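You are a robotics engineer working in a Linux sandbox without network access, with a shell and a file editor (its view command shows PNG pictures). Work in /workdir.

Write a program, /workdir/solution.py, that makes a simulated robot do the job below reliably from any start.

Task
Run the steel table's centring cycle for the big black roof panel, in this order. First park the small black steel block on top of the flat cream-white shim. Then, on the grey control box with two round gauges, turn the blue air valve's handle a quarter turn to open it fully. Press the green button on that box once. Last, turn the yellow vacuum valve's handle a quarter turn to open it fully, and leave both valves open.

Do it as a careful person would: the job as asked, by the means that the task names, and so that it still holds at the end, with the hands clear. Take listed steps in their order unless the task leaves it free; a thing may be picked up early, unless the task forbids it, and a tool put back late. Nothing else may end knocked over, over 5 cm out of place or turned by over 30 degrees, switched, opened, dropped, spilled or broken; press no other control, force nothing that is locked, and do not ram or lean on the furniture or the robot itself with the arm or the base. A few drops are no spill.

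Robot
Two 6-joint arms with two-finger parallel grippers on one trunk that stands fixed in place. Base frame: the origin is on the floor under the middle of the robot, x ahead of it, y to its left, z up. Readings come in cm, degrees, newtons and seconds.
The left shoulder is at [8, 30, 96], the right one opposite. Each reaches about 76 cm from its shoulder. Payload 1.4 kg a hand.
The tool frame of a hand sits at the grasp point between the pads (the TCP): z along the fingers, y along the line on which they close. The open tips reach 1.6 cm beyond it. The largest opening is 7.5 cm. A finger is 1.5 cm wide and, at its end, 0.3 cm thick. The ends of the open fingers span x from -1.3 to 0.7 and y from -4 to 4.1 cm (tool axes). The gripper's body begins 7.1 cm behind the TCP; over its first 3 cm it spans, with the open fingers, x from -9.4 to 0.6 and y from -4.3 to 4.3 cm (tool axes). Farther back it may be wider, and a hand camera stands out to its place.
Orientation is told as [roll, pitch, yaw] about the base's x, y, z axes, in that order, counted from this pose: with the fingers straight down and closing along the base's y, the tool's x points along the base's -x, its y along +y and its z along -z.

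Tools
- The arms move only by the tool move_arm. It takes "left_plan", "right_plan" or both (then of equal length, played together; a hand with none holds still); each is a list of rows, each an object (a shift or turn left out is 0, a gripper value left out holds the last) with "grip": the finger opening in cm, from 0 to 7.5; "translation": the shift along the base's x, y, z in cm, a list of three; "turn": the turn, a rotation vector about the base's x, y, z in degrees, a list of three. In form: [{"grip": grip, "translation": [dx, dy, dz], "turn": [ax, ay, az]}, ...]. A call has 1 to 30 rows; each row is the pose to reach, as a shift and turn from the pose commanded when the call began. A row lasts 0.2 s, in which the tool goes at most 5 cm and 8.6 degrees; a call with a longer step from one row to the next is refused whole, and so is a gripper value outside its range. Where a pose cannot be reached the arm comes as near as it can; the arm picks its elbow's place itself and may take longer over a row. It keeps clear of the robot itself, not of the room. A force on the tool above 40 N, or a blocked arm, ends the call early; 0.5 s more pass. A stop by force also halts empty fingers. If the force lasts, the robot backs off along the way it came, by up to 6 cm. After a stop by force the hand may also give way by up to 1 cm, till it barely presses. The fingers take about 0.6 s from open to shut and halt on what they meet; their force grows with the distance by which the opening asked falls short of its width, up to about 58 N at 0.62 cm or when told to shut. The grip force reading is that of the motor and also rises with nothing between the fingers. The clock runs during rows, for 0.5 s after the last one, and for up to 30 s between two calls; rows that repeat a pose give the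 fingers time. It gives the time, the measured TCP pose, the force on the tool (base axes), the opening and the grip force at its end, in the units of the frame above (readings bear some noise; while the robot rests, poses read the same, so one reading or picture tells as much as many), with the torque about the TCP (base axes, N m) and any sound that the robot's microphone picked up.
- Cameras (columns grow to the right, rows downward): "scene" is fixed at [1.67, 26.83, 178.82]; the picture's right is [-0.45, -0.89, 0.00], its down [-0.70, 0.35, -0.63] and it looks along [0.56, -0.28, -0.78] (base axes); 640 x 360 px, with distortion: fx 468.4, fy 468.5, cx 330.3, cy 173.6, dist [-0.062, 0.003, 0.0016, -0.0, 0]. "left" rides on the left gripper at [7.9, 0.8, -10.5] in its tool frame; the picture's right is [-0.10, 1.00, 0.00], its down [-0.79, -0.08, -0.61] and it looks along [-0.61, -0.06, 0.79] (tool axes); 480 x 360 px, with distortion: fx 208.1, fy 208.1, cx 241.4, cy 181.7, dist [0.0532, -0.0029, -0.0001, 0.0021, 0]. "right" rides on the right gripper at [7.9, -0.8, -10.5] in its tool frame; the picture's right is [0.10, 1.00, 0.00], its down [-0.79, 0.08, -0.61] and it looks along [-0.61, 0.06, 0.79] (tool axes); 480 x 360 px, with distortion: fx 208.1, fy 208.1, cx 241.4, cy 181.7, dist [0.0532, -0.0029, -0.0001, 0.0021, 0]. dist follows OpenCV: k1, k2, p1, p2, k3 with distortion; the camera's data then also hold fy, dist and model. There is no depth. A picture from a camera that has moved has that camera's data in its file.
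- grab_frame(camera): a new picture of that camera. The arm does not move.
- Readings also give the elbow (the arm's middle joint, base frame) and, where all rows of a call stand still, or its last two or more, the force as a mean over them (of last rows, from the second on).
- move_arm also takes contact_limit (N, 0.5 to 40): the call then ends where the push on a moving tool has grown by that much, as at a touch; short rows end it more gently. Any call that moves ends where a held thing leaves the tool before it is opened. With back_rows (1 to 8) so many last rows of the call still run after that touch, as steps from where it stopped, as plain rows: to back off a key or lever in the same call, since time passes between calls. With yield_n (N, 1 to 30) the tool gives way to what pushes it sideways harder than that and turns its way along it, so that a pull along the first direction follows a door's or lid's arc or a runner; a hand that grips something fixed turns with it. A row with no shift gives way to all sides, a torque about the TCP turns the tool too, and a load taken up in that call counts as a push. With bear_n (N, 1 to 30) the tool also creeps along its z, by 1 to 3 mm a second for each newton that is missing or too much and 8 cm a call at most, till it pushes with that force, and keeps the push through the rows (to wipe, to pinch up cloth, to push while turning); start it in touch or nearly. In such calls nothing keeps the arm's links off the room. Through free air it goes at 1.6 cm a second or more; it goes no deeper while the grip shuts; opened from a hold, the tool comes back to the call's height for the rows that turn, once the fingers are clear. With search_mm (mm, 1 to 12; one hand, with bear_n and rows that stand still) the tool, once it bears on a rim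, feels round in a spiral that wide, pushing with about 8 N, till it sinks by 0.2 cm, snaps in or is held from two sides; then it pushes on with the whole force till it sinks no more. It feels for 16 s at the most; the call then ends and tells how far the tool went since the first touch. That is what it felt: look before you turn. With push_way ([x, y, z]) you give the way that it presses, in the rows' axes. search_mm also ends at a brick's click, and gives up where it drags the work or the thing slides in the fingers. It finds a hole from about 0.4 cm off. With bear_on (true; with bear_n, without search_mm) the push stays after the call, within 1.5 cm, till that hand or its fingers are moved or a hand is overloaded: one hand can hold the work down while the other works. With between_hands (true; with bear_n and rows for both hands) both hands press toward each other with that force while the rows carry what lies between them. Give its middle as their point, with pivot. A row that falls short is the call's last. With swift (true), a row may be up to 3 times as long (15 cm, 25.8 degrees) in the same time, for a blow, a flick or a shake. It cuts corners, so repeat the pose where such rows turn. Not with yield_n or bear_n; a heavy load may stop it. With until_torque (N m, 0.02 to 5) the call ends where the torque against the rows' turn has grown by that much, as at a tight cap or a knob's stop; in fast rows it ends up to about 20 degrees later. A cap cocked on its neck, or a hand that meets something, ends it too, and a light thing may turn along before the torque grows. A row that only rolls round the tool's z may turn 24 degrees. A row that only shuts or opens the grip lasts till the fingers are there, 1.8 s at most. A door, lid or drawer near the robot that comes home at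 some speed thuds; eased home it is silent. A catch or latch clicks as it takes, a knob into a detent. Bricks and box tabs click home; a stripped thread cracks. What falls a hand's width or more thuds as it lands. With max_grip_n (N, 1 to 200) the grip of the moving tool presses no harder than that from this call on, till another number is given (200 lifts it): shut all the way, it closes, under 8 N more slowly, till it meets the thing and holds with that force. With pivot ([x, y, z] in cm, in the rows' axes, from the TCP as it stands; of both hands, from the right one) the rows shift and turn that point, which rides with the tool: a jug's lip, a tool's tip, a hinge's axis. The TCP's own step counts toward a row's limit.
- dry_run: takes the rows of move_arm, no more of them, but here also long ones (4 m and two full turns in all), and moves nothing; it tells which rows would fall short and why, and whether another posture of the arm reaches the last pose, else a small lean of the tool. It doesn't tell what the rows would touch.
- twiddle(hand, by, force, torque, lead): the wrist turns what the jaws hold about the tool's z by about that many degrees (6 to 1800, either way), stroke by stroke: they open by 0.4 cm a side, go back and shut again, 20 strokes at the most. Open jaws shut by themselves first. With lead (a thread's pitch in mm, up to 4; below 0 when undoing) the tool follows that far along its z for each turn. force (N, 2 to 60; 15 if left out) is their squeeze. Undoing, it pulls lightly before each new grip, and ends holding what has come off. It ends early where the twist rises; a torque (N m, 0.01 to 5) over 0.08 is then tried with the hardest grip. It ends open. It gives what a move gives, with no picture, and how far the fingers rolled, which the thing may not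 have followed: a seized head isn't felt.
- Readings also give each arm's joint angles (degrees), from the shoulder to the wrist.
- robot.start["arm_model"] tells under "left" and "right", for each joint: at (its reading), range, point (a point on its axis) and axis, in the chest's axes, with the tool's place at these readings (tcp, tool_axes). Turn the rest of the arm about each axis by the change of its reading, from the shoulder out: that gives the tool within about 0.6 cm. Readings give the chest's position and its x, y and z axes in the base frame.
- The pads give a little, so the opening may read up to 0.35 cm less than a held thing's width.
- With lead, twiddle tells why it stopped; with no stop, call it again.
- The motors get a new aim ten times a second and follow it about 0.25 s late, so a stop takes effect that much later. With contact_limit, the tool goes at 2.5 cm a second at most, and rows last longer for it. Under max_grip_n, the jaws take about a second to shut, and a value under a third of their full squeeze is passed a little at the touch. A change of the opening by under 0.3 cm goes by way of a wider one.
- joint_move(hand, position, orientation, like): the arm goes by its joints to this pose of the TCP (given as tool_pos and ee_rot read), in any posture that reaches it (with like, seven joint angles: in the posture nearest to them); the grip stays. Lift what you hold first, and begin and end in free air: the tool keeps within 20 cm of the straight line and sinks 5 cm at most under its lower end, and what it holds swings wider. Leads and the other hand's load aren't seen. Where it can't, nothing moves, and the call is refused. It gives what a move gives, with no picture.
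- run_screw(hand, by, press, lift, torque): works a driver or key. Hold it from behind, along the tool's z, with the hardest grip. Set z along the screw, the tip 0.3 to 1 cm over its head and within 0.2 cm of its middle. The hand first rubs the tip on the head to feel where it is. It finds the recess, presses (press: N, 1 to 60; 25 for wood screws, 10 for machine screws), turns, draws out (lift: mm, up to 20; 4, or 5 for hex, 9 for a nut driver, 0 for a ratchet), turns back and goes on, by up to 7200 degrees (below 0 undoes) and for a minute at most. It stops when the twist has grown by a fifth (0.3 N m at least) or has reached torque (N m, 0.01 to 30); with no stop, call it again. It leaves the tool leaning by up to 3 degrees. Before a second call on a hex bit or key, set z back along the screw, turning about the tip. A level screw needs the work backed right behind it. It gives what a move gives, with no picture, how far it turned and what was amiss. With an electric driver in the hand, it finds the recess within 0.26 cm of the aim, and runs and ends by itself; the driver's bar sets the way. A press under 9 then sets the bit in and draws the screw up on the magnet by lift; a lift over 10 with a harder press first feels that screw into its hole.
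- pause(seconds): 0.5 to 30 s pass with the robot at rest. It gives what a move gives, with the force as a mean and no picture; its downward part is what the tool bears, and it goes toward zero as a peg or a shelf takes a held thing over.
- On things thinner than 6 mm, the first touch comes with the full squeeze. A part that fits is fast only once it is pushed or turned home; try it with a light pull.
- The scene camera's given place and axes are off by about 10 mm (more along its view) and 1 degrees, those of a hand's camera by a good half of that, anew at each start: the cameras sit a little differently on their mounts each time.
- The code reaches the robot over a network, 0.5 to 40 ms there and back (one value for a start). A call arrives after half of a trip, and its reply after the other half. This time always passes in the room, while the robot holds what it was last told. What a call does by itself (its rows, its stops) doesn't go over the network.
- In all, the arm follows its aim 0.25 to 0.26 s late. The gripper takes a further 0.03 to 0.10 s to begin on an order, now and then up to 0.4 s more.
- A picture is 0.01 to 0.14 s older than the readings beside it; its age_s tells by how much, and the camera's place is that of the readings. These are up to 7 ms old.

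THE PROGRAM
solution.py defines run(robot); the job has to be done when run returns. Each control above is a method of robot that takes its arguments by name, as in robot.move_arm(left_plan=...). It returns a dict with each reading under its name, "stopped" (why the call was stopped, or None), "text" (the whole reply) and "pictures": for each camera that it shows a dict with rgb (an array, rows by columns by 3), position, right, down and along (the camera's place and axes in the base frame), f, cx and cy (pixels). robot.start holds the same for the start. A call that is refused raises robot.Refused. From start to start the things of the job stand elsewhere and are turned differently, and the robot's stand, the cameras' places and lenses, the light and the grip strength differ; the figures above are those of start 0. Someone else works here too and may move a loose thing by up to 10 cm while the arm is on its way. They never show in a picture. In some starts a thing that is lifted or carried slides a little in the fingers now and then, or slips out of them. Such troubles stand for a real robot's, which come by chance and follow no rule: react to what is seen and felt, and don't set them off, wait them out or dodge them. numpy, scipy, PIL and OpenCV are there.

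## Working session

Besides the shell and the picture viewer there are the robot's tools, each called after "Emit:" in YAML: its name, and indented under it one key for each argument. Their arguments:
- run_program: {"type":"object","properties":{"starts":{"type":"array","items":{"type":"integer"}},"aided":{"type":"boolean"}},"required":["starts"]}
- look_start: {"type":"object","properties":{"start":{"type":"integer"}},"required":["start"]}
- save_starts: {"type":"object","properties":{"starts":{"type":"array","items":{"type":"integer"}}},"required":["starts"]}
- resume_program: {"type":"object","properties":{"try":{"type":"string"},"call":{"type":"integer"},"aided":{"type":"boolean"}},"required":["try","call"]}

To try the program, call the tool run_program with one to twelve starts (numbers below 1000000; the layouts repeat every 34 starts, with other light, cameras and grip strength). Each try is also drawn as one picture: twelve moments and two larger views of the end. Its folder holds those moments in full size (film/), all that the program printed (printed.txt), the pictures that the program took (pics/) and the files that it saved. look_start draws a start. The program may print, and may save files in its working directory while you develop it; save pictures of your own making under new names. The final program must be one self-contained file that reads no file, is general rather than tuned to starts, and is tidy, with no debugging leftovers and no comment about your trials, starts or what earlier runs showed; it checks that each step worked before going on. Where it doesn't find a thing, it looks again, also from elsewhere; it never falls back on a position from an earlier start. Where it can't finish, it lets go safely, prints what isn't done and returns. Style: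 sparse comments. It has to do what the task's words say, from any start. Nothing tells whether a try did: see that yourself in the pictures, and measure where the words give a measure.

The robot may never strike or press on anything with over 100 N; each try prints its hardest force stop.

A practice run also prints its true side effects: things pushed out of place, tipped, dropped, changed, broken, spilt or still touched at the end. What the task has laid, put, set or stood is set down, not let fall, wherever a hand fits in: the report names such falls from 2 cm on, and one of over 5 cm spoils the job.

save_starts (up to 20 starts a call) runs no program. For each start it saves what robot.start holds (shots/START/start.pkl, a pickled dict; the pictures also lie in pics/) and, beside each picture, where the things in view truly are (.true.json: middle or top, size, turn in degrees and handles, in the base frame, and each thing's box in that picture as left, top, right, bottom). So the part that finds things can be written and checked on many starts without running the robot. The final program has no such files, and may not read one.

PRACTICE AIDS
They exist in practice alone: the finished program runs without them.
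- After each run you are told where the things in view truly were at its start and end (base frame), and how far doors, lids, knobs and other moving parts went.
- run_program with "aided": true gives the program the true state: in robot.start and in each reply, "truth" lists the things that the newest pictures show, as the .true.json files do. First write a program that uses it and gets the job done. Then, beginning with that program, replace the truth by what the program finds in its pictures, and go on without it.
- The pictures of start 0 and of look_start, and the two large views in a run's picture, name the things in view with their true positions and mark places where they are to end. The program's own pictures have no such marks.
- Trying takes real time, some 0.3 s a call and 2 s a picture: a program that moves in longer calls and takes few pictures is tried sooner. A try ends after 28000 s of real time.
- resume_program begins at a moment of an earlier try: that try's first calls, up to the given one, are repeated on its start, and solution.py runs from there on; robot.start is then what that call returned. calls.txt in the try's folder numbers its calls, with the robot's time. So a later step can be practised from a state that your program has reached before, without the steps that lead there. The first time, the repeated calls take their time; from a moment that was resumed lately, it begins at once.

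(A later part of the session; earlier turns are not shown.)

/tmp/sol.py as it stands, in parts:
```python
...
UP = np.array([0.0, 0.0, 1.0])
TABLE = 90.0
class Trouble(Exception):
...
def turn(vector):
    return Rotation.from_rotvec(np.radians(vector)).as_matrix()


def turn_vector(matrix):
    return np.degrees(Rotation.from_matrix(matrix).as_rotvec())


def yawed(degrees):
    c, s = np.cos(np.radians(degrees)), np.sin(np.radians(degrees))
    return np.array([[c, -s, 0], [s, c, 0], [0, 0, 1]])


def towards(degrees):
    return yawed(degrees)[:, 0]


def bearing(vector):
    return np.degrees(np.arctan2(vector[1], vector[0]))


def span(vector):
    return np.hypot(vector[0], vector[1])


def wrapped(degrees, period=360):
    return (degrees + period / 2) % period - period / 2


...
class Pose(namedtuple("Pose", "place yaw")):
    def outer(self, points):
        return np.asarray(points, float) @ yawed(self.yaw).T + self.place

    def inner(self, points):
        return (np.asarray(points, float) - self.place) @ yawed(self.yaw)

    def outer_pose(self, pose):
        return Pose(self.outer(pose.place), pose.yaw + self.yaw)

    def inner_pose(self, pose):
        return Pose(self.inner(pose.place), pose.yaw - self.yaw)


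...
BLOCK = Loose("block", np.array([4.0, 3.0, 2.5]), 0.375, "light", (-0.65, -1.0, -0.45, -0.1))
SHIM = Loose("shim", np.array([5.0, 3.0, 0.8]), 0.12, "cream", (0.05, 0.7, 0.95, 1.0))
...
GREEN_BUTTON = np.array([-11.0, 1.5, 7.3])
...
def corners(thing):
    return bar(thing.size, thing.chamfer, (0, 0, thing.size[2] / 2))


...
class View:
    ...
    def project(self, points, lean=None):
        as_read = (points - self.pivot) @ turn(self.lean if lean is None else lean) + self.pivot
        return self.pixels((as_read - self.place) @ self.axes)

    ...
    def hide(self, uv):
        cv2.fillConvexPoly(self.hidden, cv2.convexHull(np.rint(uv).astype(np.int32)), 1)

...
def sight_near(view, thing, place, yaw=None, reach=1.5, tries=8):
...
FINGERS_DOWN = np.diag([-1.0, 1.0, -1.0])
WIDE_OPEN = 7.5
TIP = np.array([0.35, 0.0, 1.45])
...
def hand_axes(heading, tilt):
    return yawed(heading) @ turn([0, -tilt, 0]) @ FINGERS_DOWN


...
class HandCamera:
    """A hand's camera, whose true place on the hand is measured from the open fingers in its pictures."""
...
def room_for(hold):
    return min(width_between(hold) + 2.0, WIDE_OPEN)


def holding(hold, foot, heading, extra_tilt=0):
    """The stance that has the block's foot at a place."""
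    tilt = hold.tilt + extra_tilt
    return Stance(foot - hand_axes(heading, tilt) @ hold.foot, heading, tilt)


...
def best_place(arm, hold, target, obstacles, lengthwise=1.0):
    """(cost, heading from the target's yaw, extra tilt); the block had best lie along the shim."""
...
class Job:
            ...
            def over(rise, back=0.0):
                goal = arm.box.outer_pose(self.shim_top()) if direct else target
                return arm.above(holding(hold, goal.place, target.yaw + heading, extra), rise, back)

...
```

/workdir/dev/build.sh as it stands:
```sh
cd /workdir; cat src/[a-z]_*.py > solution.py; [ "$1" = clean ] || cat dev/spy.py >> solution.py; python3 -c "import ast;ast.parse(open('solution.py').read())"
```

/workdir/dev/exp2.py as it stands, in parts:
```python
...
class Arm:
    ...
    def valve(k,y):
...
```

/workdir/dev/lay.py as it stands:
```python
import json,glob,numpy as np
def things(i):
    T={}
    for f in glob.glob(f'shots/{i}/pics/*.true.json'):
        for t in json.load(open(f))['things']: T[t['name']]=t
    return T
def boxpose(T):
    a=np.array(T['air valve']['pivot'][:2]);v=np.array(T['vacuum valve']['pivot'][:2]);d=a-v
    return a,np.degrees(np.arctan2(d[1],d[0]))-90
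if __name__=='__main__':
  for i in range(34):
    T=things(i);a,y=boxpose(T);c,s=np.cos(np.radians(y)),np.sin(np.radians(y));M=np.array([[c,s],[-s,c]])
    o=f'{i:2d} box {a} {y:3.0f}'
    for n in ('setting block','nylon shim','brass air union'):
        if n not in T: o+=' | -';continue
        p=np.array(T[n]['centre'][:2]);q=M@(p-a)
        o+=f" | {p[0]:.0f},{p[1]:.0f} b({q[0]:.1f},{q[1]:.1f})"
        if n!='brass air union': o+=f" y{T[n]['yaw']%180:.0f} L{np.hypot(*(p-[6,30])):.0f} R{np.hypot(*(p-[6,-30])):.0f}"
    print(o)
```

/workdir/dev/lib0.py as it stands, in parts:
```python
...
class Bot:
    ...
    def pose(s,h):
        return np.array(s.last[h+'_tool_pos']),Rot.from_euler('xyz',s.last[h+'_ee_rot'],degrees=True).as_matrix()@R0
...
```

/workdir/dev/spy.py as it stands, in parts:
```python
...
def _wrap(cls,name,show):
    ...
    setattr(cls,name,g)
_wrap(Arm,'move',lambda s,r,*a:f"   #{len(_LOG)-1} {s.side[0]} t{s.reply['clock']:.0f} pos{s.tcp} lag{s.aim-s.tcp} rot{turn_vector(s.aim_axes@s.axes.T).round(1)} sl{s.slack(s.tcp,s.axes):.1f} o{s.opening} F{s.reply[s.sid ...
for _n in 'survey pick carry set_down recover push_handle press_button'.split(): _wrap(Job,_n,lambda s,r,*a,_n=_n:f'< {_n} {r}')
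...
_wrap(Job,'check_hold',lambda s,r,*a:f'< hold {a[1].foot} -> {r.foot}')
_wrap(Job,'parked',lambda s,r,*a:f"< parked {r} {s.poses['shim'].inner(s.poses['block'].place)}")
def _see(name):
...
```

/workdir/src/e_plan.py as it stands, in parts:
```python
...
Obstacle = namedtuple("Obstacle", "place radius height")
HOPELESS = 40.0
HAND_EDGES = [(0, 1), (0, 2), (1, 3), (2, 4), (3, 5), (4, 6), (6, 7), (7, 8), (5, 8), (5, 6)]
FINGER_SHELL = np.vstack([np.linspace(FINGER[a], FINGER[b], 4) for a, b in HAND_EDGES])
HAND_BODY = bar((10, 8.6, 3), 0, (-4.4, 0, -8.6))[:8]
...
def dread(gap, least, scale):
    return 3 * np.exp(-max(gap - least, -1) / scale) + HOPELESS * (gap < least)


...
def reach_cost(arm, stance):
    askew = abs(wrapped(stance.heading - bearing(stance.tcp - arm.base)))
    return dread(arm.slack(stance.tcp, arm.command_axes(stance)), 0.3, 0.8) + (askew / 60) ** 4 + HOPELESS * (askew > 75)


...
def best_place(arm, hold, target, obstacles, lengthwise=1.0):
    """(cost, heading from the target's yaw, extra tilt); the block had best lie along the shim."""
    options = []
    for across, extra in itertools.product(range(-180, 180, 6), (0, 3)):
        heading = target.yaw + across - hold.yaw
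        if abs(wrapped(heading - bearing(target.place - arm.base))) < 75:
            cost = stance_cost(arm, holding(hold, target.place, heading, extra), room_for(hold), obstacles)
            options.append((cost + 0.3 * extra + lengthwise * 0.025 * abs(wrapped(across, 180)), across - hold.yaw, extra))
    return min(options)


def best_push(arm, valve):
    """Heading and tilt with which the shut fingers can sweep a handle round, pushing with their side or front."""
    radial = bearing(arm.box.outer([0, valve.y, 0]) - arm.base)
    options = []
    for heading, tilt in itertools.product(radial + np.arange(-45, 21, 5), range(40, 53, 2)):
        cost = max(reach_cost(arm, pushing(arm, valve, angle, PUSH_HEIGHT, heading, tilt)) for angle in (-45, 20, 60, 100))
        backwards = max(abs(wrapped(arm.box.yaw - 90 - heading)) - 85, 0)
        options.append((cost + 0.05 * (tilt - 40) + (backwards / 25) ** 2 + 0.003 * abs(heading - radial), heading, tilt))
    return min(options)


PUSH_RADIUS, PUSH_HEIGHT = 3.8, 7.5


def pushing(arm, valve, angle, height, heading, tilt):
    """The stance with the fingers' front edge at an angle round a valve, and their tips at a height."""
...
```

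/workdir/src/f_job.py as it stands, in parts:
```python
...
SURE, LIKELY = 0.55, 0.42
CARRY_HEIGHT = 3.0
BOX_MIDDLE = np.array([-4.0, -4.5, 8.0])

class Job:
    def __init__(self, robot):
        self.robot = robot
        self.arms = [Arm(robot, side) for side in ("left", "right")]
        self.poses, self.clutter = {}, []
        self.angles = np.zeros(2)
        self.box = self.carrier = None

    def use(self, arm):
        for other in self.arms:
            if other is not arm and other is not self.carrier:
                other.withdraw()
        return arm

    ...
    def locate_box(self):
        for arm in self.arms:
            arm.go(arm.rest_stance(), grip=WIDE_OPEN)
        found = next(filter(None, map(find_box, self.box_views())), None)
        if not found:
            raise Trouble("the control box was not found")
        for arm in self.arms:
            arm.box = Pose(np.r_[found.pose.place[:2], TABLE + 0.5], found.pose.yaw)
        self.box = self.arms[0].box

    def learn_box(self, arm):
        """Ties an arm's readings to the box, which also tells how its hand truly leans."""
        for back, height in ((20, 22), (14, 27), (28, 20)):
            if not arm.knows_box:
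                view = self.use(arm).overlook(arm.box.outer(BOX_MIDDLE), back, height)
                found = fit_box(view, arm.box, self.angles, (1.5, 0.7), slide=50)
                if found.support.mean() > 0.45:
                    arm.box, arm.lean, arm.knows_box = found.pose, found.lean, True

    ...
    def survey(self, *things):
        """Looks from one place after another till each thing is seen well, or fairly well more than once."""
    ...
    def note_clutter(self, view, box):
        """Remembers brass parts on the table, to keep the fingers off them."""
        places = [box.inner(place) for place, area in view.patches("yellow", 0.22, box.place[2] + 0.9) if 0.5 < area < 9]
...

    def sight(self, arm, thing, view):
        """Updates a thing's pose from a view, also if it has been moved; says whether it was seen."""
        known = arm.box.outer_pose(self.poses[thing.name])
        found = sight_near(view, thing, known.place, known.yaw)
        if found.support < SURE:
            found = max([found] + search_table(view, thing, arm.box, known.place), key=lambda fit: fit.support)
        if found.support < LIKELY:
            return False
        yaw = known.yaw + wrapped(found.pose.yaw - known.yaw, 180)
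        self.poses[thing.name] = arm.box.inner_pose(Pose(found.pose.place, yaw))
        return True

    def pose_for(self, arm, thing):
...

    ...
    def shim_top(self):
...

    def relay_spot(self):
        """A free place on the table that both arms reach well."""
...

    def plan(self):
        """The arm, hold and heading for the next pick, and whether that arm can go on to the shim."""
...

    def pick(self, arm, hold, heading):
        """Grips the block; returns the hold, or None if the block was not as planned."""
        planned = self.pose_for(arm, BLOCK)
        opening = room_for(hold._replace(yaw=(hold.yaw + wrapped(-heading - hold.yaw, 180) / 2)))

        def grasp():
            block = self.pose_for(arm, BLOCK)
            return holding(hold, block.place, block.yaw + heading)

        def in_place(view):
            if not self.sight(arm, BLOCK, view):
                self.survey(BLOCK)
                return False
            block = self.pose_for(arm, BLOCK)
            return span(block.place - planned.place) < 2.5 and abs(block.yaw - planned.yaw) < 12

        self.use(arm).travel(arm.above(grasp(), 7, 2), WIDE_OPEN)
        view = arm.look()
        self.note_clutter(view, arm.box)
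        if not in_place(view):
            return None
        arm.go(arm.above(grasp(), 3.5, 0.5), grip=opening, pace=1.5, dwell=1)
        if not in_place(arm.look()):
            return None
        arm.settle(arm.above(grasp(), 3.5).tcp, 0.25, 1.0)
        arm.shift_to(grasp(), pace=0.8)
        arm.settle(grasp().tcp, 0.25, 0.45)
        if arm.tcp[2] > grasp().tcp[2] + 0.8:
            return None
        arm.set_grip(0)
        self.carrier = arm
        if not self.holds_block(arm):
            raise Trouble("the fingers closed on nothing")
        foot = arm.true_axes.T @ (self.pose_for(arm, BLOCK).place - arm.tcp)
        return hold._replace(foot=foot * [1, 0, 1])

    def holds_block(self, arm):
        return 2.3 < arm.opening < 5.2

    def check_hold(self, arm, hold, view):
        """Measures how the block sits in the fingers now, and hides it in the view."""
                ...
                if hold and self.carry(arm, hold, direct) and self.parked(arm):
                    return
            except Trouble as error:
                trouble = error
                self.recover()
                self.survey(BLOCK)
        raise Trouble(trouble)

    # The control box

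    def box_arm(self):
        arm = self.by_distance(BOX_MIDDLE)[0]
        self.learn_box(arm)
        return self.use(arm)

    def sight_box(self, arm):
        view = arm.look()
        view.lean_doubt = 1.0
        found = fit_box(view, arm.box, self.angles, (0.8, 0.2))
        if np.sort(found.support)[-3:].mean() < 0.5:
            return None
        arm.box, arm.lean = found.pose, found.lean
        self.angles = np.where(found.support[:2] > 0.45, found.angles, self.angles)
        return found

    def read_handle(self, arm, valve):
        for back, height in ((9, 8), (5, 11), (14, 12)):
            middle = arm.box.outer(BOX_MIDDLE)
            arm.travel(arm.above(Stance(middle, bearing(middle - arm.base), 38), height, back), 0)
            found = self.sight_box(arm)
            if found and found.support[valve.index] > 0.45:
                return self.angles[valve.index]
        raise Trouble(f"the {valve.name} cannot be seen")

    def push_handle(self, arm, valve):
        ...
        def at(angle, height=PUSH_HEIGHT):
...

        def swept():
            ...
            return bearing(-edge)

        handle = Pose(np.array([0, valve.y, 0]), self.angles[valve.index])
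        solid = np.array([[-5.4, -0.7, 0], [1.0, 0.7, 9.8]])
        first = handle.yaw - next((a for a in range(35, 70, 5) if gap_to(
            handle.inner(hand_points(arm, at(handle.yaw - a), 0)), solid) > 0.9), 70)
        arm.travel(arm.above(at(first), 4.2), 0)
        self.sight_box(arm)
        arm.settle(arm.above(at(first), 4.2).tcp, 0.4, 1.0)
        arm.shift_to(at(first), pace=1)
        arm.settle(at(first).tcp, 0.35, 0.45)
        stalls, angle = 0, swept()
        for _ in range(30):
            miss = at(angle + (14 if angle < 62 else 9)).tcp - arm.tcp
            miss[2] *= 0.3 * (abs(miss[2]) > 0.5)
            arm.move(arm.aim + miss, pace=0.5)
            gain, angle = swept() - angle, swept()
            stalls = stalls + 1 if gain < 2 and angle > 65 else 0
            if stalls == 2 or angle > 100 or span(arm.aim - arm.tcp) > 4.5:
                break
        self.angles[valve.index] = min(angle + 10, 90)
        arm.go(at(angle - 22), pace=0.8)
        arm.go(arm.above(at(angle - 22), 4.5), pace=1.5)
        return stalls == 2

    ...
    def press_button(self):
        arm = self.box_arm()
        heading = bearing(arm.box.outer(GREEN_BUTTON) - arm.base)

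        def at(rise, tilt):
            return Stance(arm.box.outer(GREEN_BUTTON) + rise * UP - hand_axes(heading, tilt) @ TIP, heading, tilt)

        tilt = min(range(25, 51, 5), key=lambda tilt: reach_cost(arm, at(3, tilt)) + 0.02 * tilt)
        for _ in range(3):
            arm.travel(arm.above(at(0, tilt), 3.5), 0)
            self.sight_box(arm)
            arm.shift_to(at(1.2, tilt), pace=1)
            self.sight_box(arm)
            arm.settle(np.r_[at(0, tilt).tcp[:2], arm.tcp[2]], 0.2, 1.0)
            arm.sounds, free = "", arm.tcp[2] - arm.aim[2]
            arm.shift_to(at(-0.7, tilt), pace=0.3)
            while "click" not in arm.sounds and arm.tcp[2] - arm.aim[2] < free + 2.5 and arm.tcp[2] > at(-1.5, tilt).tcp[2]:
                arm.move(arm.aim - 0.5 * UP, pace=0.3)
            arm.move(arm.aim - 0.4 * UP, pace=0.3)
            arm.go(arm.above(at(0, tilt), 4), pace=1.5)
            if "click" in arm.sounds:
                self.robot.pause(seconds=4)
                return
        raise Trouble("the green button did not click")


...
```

```bash
cd /workdir && mkdir -p old && cp -r src old/src2 && cat > src/d_arm.py <<'E'


# Moving

Stance = namedtuple("Stance", "tcp heading tilt")
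Posture = namedtuple("Posture", "slack elbow wrist")
TRAVEL_HEIGHT = TABLE + 15
WRIST_STOP = 86.0


class Arm:
    """One arm. Places are in its own readings; `box` and `lean` tie those to what its camera sees."""

    def __init__(self, robot, side):
        self.robot, self.side = robot, side
        self.base = np.array([6.0, 30.0 if side == "left" else -30.0, 96.0])
        self.reply = robot.start
        self.aim, self.aim_axes = self.tcp, self.axes
        self.camera = HandCamera(robot.start["pictures"][side], self.tcp, self.axes)
        self.lean_ahead, self.box, self.knows_box = np.zeros(3), None, False
        self.sounds = ""

    @property
    def tcp(self):
        return np.array(self.reply[self.side + "_tool_pos"], float)

    @property
    def axes(self):
        return Rotation.from_euler("xyz", self.reply[self.side + "_ee_rot"], degrees=True).as_matrix() @ FINGERS_DOWN

    @property
    def opening(self):
        return self.reply[self.side + "_opening"]

    @property
    def true_axes(self):
        return turn(self.lean(self.tcp)) @ self.axes

    @property
    def heading(self):
        return bearing(self.true_axes[:, 1]) - 90

    def way_to(self, point):
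        return bearing(point - self.base)

    def lean(self, tcp):
        return yawed(self.way_to(tcp)) @ self.lean_ahead

    def adopt(self, box):
        self.box, self.lean_ahead, self.knows_box = box.pose, yawed(-self.way_to(self.tcp)) @ box.lean, True

    def command_axes(self, stance):
        return turn(self.lean(stance.tcp)).T @ hand_axes(stance.heading, stance.tilt)

    def posture(self, tcp, axes):
        """How far the arm is from full stretch, its elbow's bend and its wrist's pitch."""
        upper, fore = 26.4, 25.22
        wrist = tcp - 16.63 * axes[:, 2] - 4.4 * axes[:, 0] - self.base
        fingers = yawed(-bearing(wrist)) @ axes[:, 2]
        pitch = np.arctan2(-fingers[2], fingers[0])
        out, up = span(wrist) - 2 - 7.4 * np.cos(pitch), wrist[2] + 7.4 * np.sin(pitch)
        length = np.hypot(out, up)
        bend = np.arccos(np.clip((length ** 2 + fore ** 2 - upper ** 2) / (2 * length * fore), -1, 1))
        return Posture(upper + fore - length, 2 * np.degrees(bend), np.degrees(pitch - np.arctan2(out, up) - bend) + 76.2)

    def within_reach(self, tcp, axes, way, slack):
        """The pose, drawn back along a way and tilted outward as far as the arm needs."""
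        for _ in range(300):
            posture = self.posture(tcp, axes)
            if posture.wrist > WRIST_STOP:
                axes = turn(0.3 * np.cross(towards(self.way_to(tcp)), UP)) @ axes
            elif posture.slack < slack:
                tcp = tcp - 0.07 * towards(way)
            else:
                break
        return tcp, axes

    def above(self, stance, rise, back=0.0):
        tcp = stance.tcp + rise * UP - back * towards(stance.heading)
        way = self.way_to(tcp) + np.clip(wrapped(stance.heading - self.way_to(tcp)), -45, 45)
        return stance._replace(tcp=self.within_reach(tcp, self.command_axes(stance), way, 0.8)[0])

    def move(self, tcp, axes=None, grip=None, pace=3.0, dwell=0):
        """A straight move that starts and ends gently, the slower the more the elbow has to swing."""
        tcp, axes = self.within_reach(tcp, self.aim_axes if axes is None else axes, self.way_to(tcp), 0.15)
        shift, twist = tcp - self.aim, turn_vector(axes @ self.aim_axes.T)
        swing = abs(self.posture(tcp, axes).elbow - self.posture(self.aim, self.aim_axes).elbow)
        needed = max(np.linalg.norm(shift), swing / 2, np.linalg.norm(twist) / 3) / pace
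        count = int(np.clip(np.ceil(max(needed, np.linalg.norm(twist) / 5)), 1, 30 - dwell))
        shares = (1 - np.cos(np.pi * np.minimum(np.arange(1, count + dwell + 1) / count, 1))) / 2
        rows = [{"translation": (share * shift).tolist(), "turn": (share * twist).tolist()} for share in shares]
        if grip is not None:
            rows[0]["grip"] = float(grip)
        self.reply = self.robot.move_arm(**{self.side + "_plan": rows})
        self.sounds += str(self.reply.get("heard") or "")
        fell_short = self.reply["stopped"] or f"{self.side} hand out of reach" in self.reply["text"]
        self.aim, self.aim_axes = (self.tcp, self.axes) if fell_short else (tcp, axes)
        if self.reply["stopped"]:
            raise Trouble(f"the {self.side} arm was stopped: {self.reply['stopped']}")

    def go(self, stance, **options):
        self.move(stance.tcp, self.command_axes(stance), **options)

    def shift_to(self, stance, **options):
        """Moves by what the readings lack, so that the arm's present sag and lag carry over."""
        self.move(self.aim + stance.tcp - self.tcp, self.command_axes(stance) @ self.axes.T @ self.aim_axes, **options)

    def settle(self, tcp, level, below, above):
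        """Corrects the place till it is within `level` sideways and these bounds in height."""
        for _ in range(5):
            miss = tcp - self.tcp
            miss = miss * [span(miss) > level, span(miss) > level, 0.8 * (not -above < miss[2] < below)]
            if not miss.any():
                break
            self.move(self.aim + np.clip(miss, -1.2, 1.2), pace=0.4)

    def rise(self):
        if self.aim[2] < TRAVEL_HEIGHT - 1:
            self.move(*self.within_reach(np.r_[self.aim[:2], TRAVEL_HEIGHT], self.aim_axes, self.way_to(self.aim), 1.0), pace=2)

    def travel(self, stance, grip=None):
        """Goes to a stance over the top of everything on the table."""
        self.rise()
        high = self.above(stance, max(TRAVEL_HEIGHT - stance.tcp[2], 0))
        self.go(high, grip=grip)
        if high.tcp[2] > stance.tcp[2]:
            self.go(stance, pace=1.5)

    def rest_stance(self):
        return Stance(np.array([32, self.base[1], TRAVEL_HEIGHT]), 0, 25)

    def withdraw(self):
        if span(self.aim - self.rest_stance().tcp) > 1:
            self.travel(self.rest_stance())

    def overlook(self, point, back=18.0, height=22.0):
        """Takes the camera to where it looks down on a point, and returns the view."""
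        way = self.way_to(point)
        out = np.clip(span(point - self.base) - back, 24, 44)
        self.travel(Stance(np.r_[(self.base + out * towards(way))[:2], TABLE + height], way, 32), WIDE_OPEN)
        return self.look()

    def look(self):
        picture = self.robot.grab_frame(camera=self.side)["pictures"][self.side]
        view = self.camera.view(picture, self.opening)
        view.lean = self.lean(self.tcp)
        view.lean_doubt, view.height_doubt = (1.2, 0.4) if self.knows_box else (3.0, 0.6)
        return view
E
python3 - <<'E'
p='src/e_plan.py';s=open(p).read()
s=s.replace('''    askew = abs(wrapped(stance.heading - bearing(stance.tcp - arm.base)))
    return dread(arm.slack(stance.tcp, arm.command_axes(stance)), 0.3, 0.8) + (askew / 60) ** 4 + HOPELESS * (askew > 75)
''','''    askew = abs(wrapped(stance.heading - arm.way_to(stance.tcp)))
    posture = arm.posture(stance.tcp, arm.command_axes(stance))
    slack = min(posture.slack, (WRIST_STOP - posture.wrist) / 4)
    return dread(slack, 0.3, 1.0) + (askew / 50) ** 4 + HOPELESS * (askew > 70)
''')
s=s.replace("bearing(target.place - arm.base)","arm.way_to(target.place)")
s=s.replace("radial = bearing(arm.box.outer([0, valve.y, 0]) - arm.base)","radial = arm.way_to(arm.box.outer([0, valve.y, 0]))")
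s=s.replace("range(40, 53, 2)","range(36, 47, 2)").replace("0.05 * (tilt - 40)","0.05 * (tilt - 36)")
s=s.replace('''

PUSH_RADIUS, PUSH_HEIGHT = 3.8, 7.5
''','')
s=s.replace("HOPELESS = 40.0\n","HOPELESS = 40.0\nPUSH_RADIUS, PUSH_HEIGHT = 3.8, 7.5\n")
open(p,'w').write(s)
E
cat dev/t_plan.py
```

```text
import sys;sys.path[:0]=['dev']
from load import *
from lay import *
import kin
class R: pass
for i in map(int,sys.argv[1:]) if sys.argv[1:] else range(34):
    r=R();r.start=pickle.load(open(f'shots/{i}/start.pkl','rb'));T=things(i);a,y=boxpose(T);box=Pose(np.r_[a,90.5],y)
    j=Job(r)
    for arm in j.arms: arm.box=box
    for th,n in ((BLOCK,'setting block'),(SHIM,'nylon shim')): j.poses[th.name]=box.inner_pose(Pose(np.r_[T[n]['centre'][:2],90.5],T[n]['yaw']))
    if 'brass air union' in T: j.clutter=[Obstacle(box.inner(T['brass air union']['centre']),1.5,1.7)]
    t=time.time()
    try: arm,hold,h,direct=j.plan()
    except Trouble as e: print(i,e);continue
    b=j.pose_for(arm,BLOCK);s=holding(hold,b.place,b.yaw+h);tg=box.outer_pose(j.shim_top() if direct else j.relay_spot())
    c,hp,ex=best_place(arm,hold,tg,j.clutter,float(direct));p=holding(hold,tg.place,tg.yaw+hp,ex)
    ba=j.by_distance(BOX_MIDDLE)[0]
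    q=[kin.ik(arm.side,x.tcp,arm.command_axes(x)) for x in (s,p,arm.above(s,13),arm.above(p,13))]
    print(f"{i:2d} {arm.side[0]} {direct:d} tilt{hold.tilt}+{ex} y{hold.yaw} ahead{(hand_axes(0,hold.tilt)@hold.foot)[0]:.1f} pick h{wrapped(s.heading):.0f} askew{wrapped(h+hold.yaw,180):.0f} sl{q[0][1]:.1f} | place h{wrapped(p.heading):.0f} across{wrapped(hp+hold.yaw,180):.0f} sl{q[1][1]:.1f} gap{gap_to(hand_points(arm,p,room_for(hold)),BOX_BODY):.1f} c{c:.1f} q5 {max(abs(x[0][4]) for x in q):.0f} roll {max(abs(x[0][6]) for x in q):.0f} | {ba.side[0]}",*[np.round(best_push(ba,v),1) for v in VALVES],f'{time.time()-t:.0f}s')
```

```bash
cd /workdir && python3 - <<'E'
p='src/f_job.py';s=open(p).read()
a=s.index("    def pick(self, arm, hold, heading):");b=s.index("    # The control box")
s=s[:a]+'''    def pick(self, arm, hold, heading):
        """Grips the block; returns the hold, or None if the block was not as planned."""
        planned = self.pose_for(arm, BLOCK)
        opening = room_for(hold._replace(yaw=(hold.yaw + wrapped(-heading - hold.yaw, 180) / 2)))

        def grasp():
            block = self.pose_for(arm, BLOCK)
            return holding(hold, block.place, block.yaw + heading)

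        def in_place(view):
            if not self.sight(arm, BLOCK, view):
                self.survey(BLOCK)
            block = self.pose_for(arm, BLOCK)
            return span(block.place - planned.place) < 2.5 and abs(block.yaw - planned.yaw) < 12

        self.use(arm).travel(arm.above(grasp(), 7, 2), WIDE_OPEN)
        view = arm.look()
        self.note_clutter(view, arm.box)
        if not self.sight(arm, BLOCK, view):
            self.survey(BLOCK)
            return None
        first = self.pose_for(arm, BLOCK)
        if span(first.place - planned.place) > 2.5 or abs(first.yaw - planned.yaw) > 12:
            return None
        arm.go(arm.above(grasp(), 3.5), grip=opening, pace=1.2, dwell=1)
        if not self.sight(arm, BLOCK, arm.look()):
            return None
        second = self.pose_for(arm, BLOCK)
        if span(second.place - first.place) > 1.5 or abs(second.yaw - first.yaw) > 10:
            return None
        self.poses[BLOCK.name] = arm.box.inner_pose(Pose((first.place + second.place) / 2, (first.yaw + second.yaw) / 2))
        arm.settle(arm.above(grasp(), 3.5).tcp, 0.3, 1.5, 1.5)
        arm.shift_to(grasp(), pace=0.6)
        arm.settle(grasp().tcp, 0.25, 0.6, 0.35)
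        if arm.tcp[2] > grasp().tcp[2] + 0.8:
            return None
        self.carrier = arm
        arm.move(arm.aim, grip=0, dwell=3)
        foot = arm.true_axes.T @ (self.pose_for(arm, BLOCK).place - arm.tcp)
        hold = self.check_hold(arm, hold._replace(foot=foot * [1, 0, 1]), arm.look())
        self.note_level(arm, arm.tcp + arm.true_axes @ hold.foot)
        return hold

    def note_level(self, arm, foot):
        """The gripped block's foot tells how high the table lies in the arm's readings."""
        shim = self.poses[SHIM.name]
        if span(arm.box.inner(foot) - shim.place) > 4:
            arm.box = arm.box._replace(place=np.r_[arm.box.place[:2], foot[2]])
        self.poses[SHIM.name] = shim._replace(place=shim.place * [1, 1, 0])

    def holds_block(self, arm):
        return 2.3 < arm.opening < 5.2

    def check_hold(self, arm, hold, view):
        """Measures how the block sits in the fingers now, and hides it in the view."""
        if not self.holds_block(arm):
            raise Trouble("the block is not in the fingers")
        held = copy.copy(view)
        held.lean_doubt, held.height_doubt = 3.0, 1.0
        found = sight_near(held, BLOCK, arm.tcp + arm.true_axes @ hold.foot, arm.heading + hold.yaw, tries=0)
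        foot = (turn(found.lean) @ view.tool).T @ (found.pose.place - view.pivot)
        if found.support > 0.3 and np.linalg.norm(foot - hold.foot) < 2:
            hold = hold._replace(foot=foot * [1, 0, 1])
        block = Pose(arm.tcp + arm.true_axes @ hold.foot, arm.heading + hold.yaw)
        view.hide(view.project(block.outer(corners(BLOCK) * 1.05)))
        return hold

    def hover(self, arm, hold, stance):
        """Carries the block to a stance, and returns the hold and the view there."""
        arm.shift_to(stance, pace=1.2)
        arm.settle(stance.tcp, 0.8, 0.6, 0.6)
        view = arm.look()
        return self.check_hold(arm, hold, view), view

    def carry(self, arm, hold, direct):
        """Takes the block low over the table and sets it on the shim, else on a place between the arms."""
        lifted = arm.above(Stance(arm.tcp, arm.heading, hold.tilt), CARRY_HEIGHT - arm.box.inner(arm.tcp + arm.true_axes @ hold.foot)[2])
        arm.go(arm.above(lifted, 0.8), pace=0.8)
        arm.settle(lifted.tcp, 2.0, 0.6, 1.0)
        for _ in range(5):
            target = arm.box.outer_pose(self.shim_top() if direct else self.relay_spot())
            cost, heading, extra = best_place(arm, hold, target, self.clutter, float(direct))
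            if cost >= HOPELESS:
                if not direct:
                    break
                direct = False
                continue
            heading += target.yaw
            over = arm.above(holding(hold, target.place, heading, extra), CARRY_HEIGHT - 0.3 * direct)
            hold, view = self.hover(arm, hold, over)
            if direct and not self.sight(arm, SHIM, view):
                hold, view = self.hover(arm, hold, over._replace(tcp=over.tcp - 9 * towards(arm.box.yaw)))
                if not self.sight(arm, SHIM, view):
                    self.survey(SHIM)
                hold, view = self.hover(arm, hold, over)
            goal = arm.box.outer(self.shim_top().place) if direct else target.place
            if span(goal - target.place) < 1.8:
                self.set_down(arm, holding(hold, goal, heading, extra), room_for(hold))
                self.poses[BLOCK.name] = arm.box.inner_pose(Pose(goal, heading + hold.yaw))
                return direct
        raise Trouble("no place to set the block down")

    def set_down(self, arm, stance, opening):
        """The last move drops the allowance for the load, so the hand stays put as the block's weight leaves it."""
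        low = stance._replace(tcp=stance.tcp + 0.7 * UP)
        arm.settle(np.r_[low.tcp[:2], arm.tcp[2]], 0.6, 1, 1)
        arm.shift_to(low, pace=0.4)
        arm.settle(low.tcp, 0.2, 2.0, 0.4)
        if not self.holds_block(arm):
            raise Trouble("the block is not in the fingers")
        arm.go(stance._replace(tcp=stance.tcp - 0.9 * UP), pace=0.3)
        while arm.aim[2] - arm.tcp[2] > -0.5 and arm.aim[2] > stance.tcp[2] - 3:
            arm.move(arm.aim - 0.5 * UP, pace=0.3)
        self.let_go(arm, opening)
        arm.go(arm.above(stance, 4), pace=0.8)
        arm.go(arm.above(stance, 7, 2), grip=WIDE_OPEN, pace=1.5, dwell=1)

    def let_go(self, arm, opening):
        arm.move(arm.aim + 0.4 * UP, grip=opening, dwell=3)
        self.carrier = None

    def recover(self):
        """Empties the hand without letting the block fall."""
        arm = self.carrier
        if arm:
            if self.holds_block(arm):
                tilt = np.degrees(np.arccos(-arm.true_axes[2, 2]))
                tips = (arm.tcp + arm.true_axes @ TIP - arm.box.place)[2]
                arm.go(Stance(arm.tcp - (tips + 0.3) * UP, arm.heading, tilt), pace=0.4)
            self.let_go(arm, min(max(arm.opening + 1.5, 4.5), WIDE_OPEN))
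        for arm in self.arms:
            arm.rise()

    def miss_on_shim(self, arm):
        """How far from the shim's middle the block is seen to stand, as a share of what is allowed."""
        view = arm.look()
        if not self.sight(arm, BLOCK, view):
            self.survey(BLOCK)
        block, shim = self.pose_for(arm, BLOCK), self.pose_for(arm, SHIM)
        view.hide(view.project(block.outer(corners(BLOCK) * 1.03)))
        under = sight_near(view, SHIM, shim.place, shim.yaw, reach=0.8, tries=0)
        if under.support > LIKELY:
            shim = Pose((shim.place + under.pose.place) / 2, shim.yaw)
        elif self.sight(arm, SHIM, view):
            shim = self.pose_for(arm, SHIM)
        return span(shim.inner(block.place)[:2] / PARKED_WITHIN)

    def park_block(self):
        self.survey(BLOCK, SHIM)
        trouble, placings = "the block would not stay on the shim", 0
        for _ in range(12):
            arm, hold, heading, direct = self.plan()
            if not arm.knows_box:
                self.learn_box(arm)
                arm, hold, heading, direct = self.plan()
            try:
                hold = self.pick(arm, hold, heading)
                if hold and self.carry(arm, hold, direct):
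                    if self.miss_on_shim(arm) < min(1 + 0.2 * placings, 1.4):
                        return
                    placings += 1
            except Trouble as error:
                trouble = error
                self.recover()
                self.survey(BLOCK, SHIM)
        raise Trouble(trouble)

'''+s[b:]
a=s.index("        def in_place(view):");b=s.index("        self.use(arm).travel(arm.above(grasp(), 7, 2)")
s=s[:a]+s[b:]
s=s.replace("CARRY_HEIGHT = 3.0\n","CARRY_HEIGHT = 3.3\nPARKED_WITHIN = np.array([1.2, 0.85])\n")
s=s.replace("        self.box = self.carrier = None\n","        self.carrier = None\n").replace("        self.box = self.arms[0].box\n","")
s=s.replace("arm.box, arm.lean, arm.knows_box = found.pose, found.lean, True","arm.adopt(found)").replace("        arm.box, arm.lean = found.pose, found.lean\n","        arm.adopt(found)\n")
s=s.replace("found = sight_near(view, thing, known.place, known.yaw)","found = sight_near(view, thing, known.place, known.yaw, reach=2.5)")
s=s.replace("Stance(middle, bearing(middle - arm.base), 38)","Stance(middle, arm.way_to(middle), 38)").replace("heading = bearing(arm.box.outer(GREEN_BUTTON) - arm.base)","heading = arm.way_to(arm.box.outer(GREEN_BUTTON))")
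a=s.index("        arm.settle(arm.above(at(first), 4.2).tcp, 0.4, 1.0)");b=s.index("        self.angles[valve.index] = min(angle + 10, 90)")
s=s[:a]+'''        arm.settle(arm.above(at(first), 4.2).tcp, 0.4, 2, 2)
        arm.shift_to(at(first), pace=0.8)
        arm.settle(at(first).tcp, 0.35, 0.6, 0.5)
        stalls, angle = 0, swept()
        for _ in range(35):
            ahead = at(angle + (13 if angle < 62 else 9))
            ahead.tcp[2] = arm.tcp[2] + 0.7 * (ahead.tcp[2] - arm.tcp[2])
            arm.shift_to(ahead, pace=0.5)
            gain, angle = swept() - angle, swept()
            stalls = stalls + 1 if gain < 2 and angle > 65 else 0
            if stalls == 2 or angle > 100 or np.linalg.norm(arm.aim - arm.tcp) > 9:
                break
'''+s[b:]
a=s.index("            arm.shift_to(at(1.2, tilt), pace=1)");b=s.index("            arm.go(arm.above(at(0, tilt), 4), pace=1.5)")
s=s[:a]+'''            arm.shift_to(at(1.2, tilt), pace=0.8)
            self.sight_box(arm)
            arm.settle(np.r_[at(0, tilt).tcp[:2], arm.tcp[2]], 0.2, 1, 1)
            arm.sounds = ""
            arm.move(np.r_[arm.aim[:2], at(-2.2 - 0.6 * attempt, tilt).tcp[2]], pace=0.6, dwell=1)
'''+s[b:]
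s=s.replace("        for _ in range(3):\n            arm.travel(arm.above(at(0, tilt), 3.5), 0)","        for attempt in range(3):\n            arm.travel(arm.above(at(0, tilt), 3.5), 0)")
open(p,'w').write(s)
p='dev/spy.py';s=open(p).read()
s=s.replace("s.slack(s.tcp,s.axes)","s.posture(s.aim,s.aim_axes).slack")
s=s.replace('''_wrap(Job,'parked',lambda s,r,*a:f"< parked {r} {s.poses['shim'].inner(s.poses['block'].place)}")''','''_wrap(Job,'miss_on_shim',lambda s,r,*a:f"< miss {r:.2f} {s.poses['shim'].inner(s.poses['block'].place)}")''')
open(p,'w').write(s)
E
sed -i 's/f.{time.time()-t:.0f}s./""/' dev/t_plan.py; export OMP_NUM_THREADS=1; (python3 dev/t_plan.py $(seq 0 16) > /tmp/p1 &  python3 dev/t_plan.py $(seq 17 33) > /tmp/p2; wait); cat /tmp/p1 /tmp/p2 | sed 's/  */ /g; s/\[ /[/g; s/ q5.*| / | /'
```

```text
 0 r 1 tilt30+0 y0 ahead0.2 pick h-19 askew0 sl6.4 | place h66 across-30 sl5.1 gap7.6 c1.0 | l [0.2 -6.8 38. ] [0.5 -16.4 42. ] 
 1 r 1 tilt40+0 y0 ahead0.2 pick h36 askew0 sl8.3 | place h40 across0 sl5.3 gap8.1 c0.0 | l [0.2 -6.8 38. ] [0.5 -16.4 42. ] 
 2 r 1 tilt44+0 y0 ahead0.2 pick h16 askew0 sl3.1 | place h-8 across48 sl8.8 gap11.8 c1.4 | l [0.2 -6.8 38. ] [0.5 -16.4 42. ] 
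 3 r 1 tilt35+0 y90 ahead0.2 pick h-11 askew0 sl4.8 | place h63 across-54 sl9.1 gap9.3 c1.5 | l [0.2 -6.8 38. ] [0.5 -16.4 42. ] 
 4 r 1 tilt44+0 y90 ahead0.2 pick h37 askew0 sl13.9 | place h0 across24 sl3.4 gap6.3 c0.8 | l [0.2 -6.8 38. ] [0.5 -16.4 42. ] 
 5 r 1 tilt47+0 y90 ahead0.2 pick h34 askew0 sl14.2 | place h29 across-66 sl2.1 gap10.9 c2.2 | l [0.2 -6.8 38. ] [0.5 -16.4 42. ] 
 6 r 1 tilt30+0 y0 ahead0.2 pick h20 askew0 sl7.7 | place h43 across-24 sl12.0 gap26.6 c0.8 | l [0.2 -6.8 38. ] [0.5 -16.4 42. ] 
 7 r 1 tilt47+0 y90 ahead0.2 pick h4 askew0 sl2.8 | place h64 across-54 sl3.7 gap3.6 c1.6 | l [0.2 -6.8 38. ] [0.5 -16.4 42. ] 
 8 r 1 tilt50+0 y0 ahead0.9 pick h77 askew-7 sl3.8 | place h60 across-6 sl2.3 gap1.4 c0.9 | l [0.7 -6.4 46. ] [1.1 -10.5 46. ] 
 9 r 1 tilt40+0 y0 ahead0.2 pick h-20 askew0 sl8.1 | place h57 across-48 sl4.3 gap11.6 c1.5 | l [0.2 -6.8 38. ] [0.5 -16.4 42. ] 
10 r 1 tilt50+3 y0 ahead0.9 pick h19 askew0 sl9.8 | place h36 across-36 sl0.4 gap2.1 c5.2 | l [0.7 -6.4 46. ] [1.1 -10.5 46. ] 
11 r 1 tilt47+0 y90 ahead0.2 pick h5 askew0 sl3.2 | place h52 across0 sl10.5 gap11.9 c0.1 | l [0.2 -6.8 38. ] [0.5 -16.4 42. ] 
12 r 1 tilt44+0 y0 ahead0.2 pick h-19 askew0 sl13.3 | place h60 across-18 sl3.6 gap4.9 c0.7 | l [0.2 -6.8 38. ] [0.5 -16.4 42. ] 
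13 r 1 tilt50+3 y0 ahead0.9 pick h0 askew0 sl5.0 | place h13 across48 sl1.9 gap16.1 c3.3 | l [0.7 -6.4 46. ] [1.1 -10.5 46. ] 
14 r 1 tilt44+0 y90 ahead0.2 pick h60 askew0 sl2.8 | place h53 across-6 sl11.6 gap17.9 c0.4 | l [0.2 -6.8 38. ] [0.5 -16.4 42. ] 
15 r 1 tilt30+0 y90 ahead0.2 pick h8 askew0 sl5.7 | place h45 across0 sl6.8 gap9.2 c0.0 | l [0.2 -6.8 38. ] [0.5 -16.4 42. ] 
16 r 1 tilt44+0 y0 ahead0.2 pick h29 askew0 sl17.8 | place h2 across60 sl3.6 gap9.0 c1.7 | l [0.2 -6.8 38. ] [0.5 -16.4 42. ] 
17 r 1 tilt47+0 y90 ahead0.2 pick h-2 askew0 sl10.2 | place h23 across18 sl2.2 gap2.5 c1.0 | l [0.7 -6.4 46. ] [1.1 -10.5 46. ] 
18 r 1 tilt30+0 y0 ahead0.2 pick h35 askew0 sl6.5 | place h26 across0 sl7.9 gap8.1 c0.0 | l [0.2 -6.8 38. ] [0.5 -16.4 42. ] 
19 r 1 tilt30+0 y0 ahead0.2 pick h-32 askew0 sl13.4 | place h-4 across36 sl4.9 gap9.9 c1.1 | l [0.2 -6.8 38. ] [0.5 -16.4 42. ] 
20 r 1 tilt30+0 y90 ahead0.2 pick h24 askew0 sl5.4 | place h51 across-36 sl9.5 gap17.6 c1.1 | l [0.2 -6.8 38. ] [0.5 -16.4 42. ] 
21 r 1 tilt44+0 y90 ahead0.2 pick h12 askew0 sl4.2 | place h14 across66 sl3.3 gap1.8 c1.9 | l [0.2 -6.8 38. ] [0.5 -16.4 42. ] 
22 l 1 tilt47+0 y0 ahead0.9 pick h15 askew-7 sl4.8 | place h-34 across12 sl1.8 gap5.8 c1.0 | l [0.2 -1.3 36. ] [0.2 -6.3 38. ] 
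23 r 1 tilt47+0 y90 ahead0.2 pick h6 askew0 sl13.3 | place h44 across0 sl2.9 gap4.1 c0.3 | l [0.7 -6.4 46. ] [1.1 -10.5 46. ] 
24 r 1 tilt47+0 y0 ahead0.2 pick h36 askew0 sl17.6 | place h48 across-12 sl2.7 gap3.4 c0.7 | l [0.2 -6.8 38. ] [0.5 -16.4 42. ] 
25 r 1 tilt47+0 y90 ahead0.2 pick h37 askew0 sl12.8 | place h60 across-18 sl3.4 gap2.8 c0.7 | l [0.7 -6.4 46. ] [1.1 -10.5 46. ] 
26 r 1 tilt30+0 y0 ahead0.2 pick h41 askew0 sl9.6 | place h58 across0 sl5.3 gap8.8 c0.1 | l [0. -6.7 36. ] [0. -12.5 36. ] 
27 r 1 tilt50+0 y90 ahead0.9 pick h-11 askew0 sl6.8 | place h34 across-42 sl0.9 gap1.9 c2.9 | l [0.2 -6.8 38. ] [0.5 -16.4 42. ] 
28 r 1 tilt30+0 y0 ahead0.2 pick h4 askew0 sl18.0 | place h20 across0 sl9.2 gap6.1 c0.1 | r [5.6 -4.8 46. ] [1.6 -30.6 42. ] 
29 r 1 tilt44+0 y0 ahead0.2 pick h-20 askew0 sl11.3 | place h-8 across12 sl3.9 gap10.9 c0.5 | l [0.2 -6.8 38. ] [0.5 -16.4 42. ] 
30 l 1 tilt50+0 y0 ahead0.9 pick h-11 askew-7 sl0.5 | place h-19 across78 sl7.4 gap1.4 c2.3 | l [0.8 -6.2 46. ] [2.5 -20.1 46. ] 
31 r 1 tilt30+0 y90 ahead0.2 pick h-43 askew0 sl14.0 | place h17 across-24 sl7.2 gap7.4 c0.8 | r [5.6 -4.8 46. ] [1.6 -30.6 42. ] 
32 r 1 tilt47+0 y0 ahead0.9 pick h50 askew0 sl16.7 | place h25 across30 sl2.3 gap1.2 c1.5 | l [0.2 -6.8 38. ] [0.5 -16.4 42. ] 
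33 r 1 tilt44+0 y0 ahead0.2 pick h44 askew0 sl17.3 | place h59 across-24 sl3.7 gap4.5 c0.8 | l [0.2 -6.8 38. ] [0.5 -16.4 42. ] 
```

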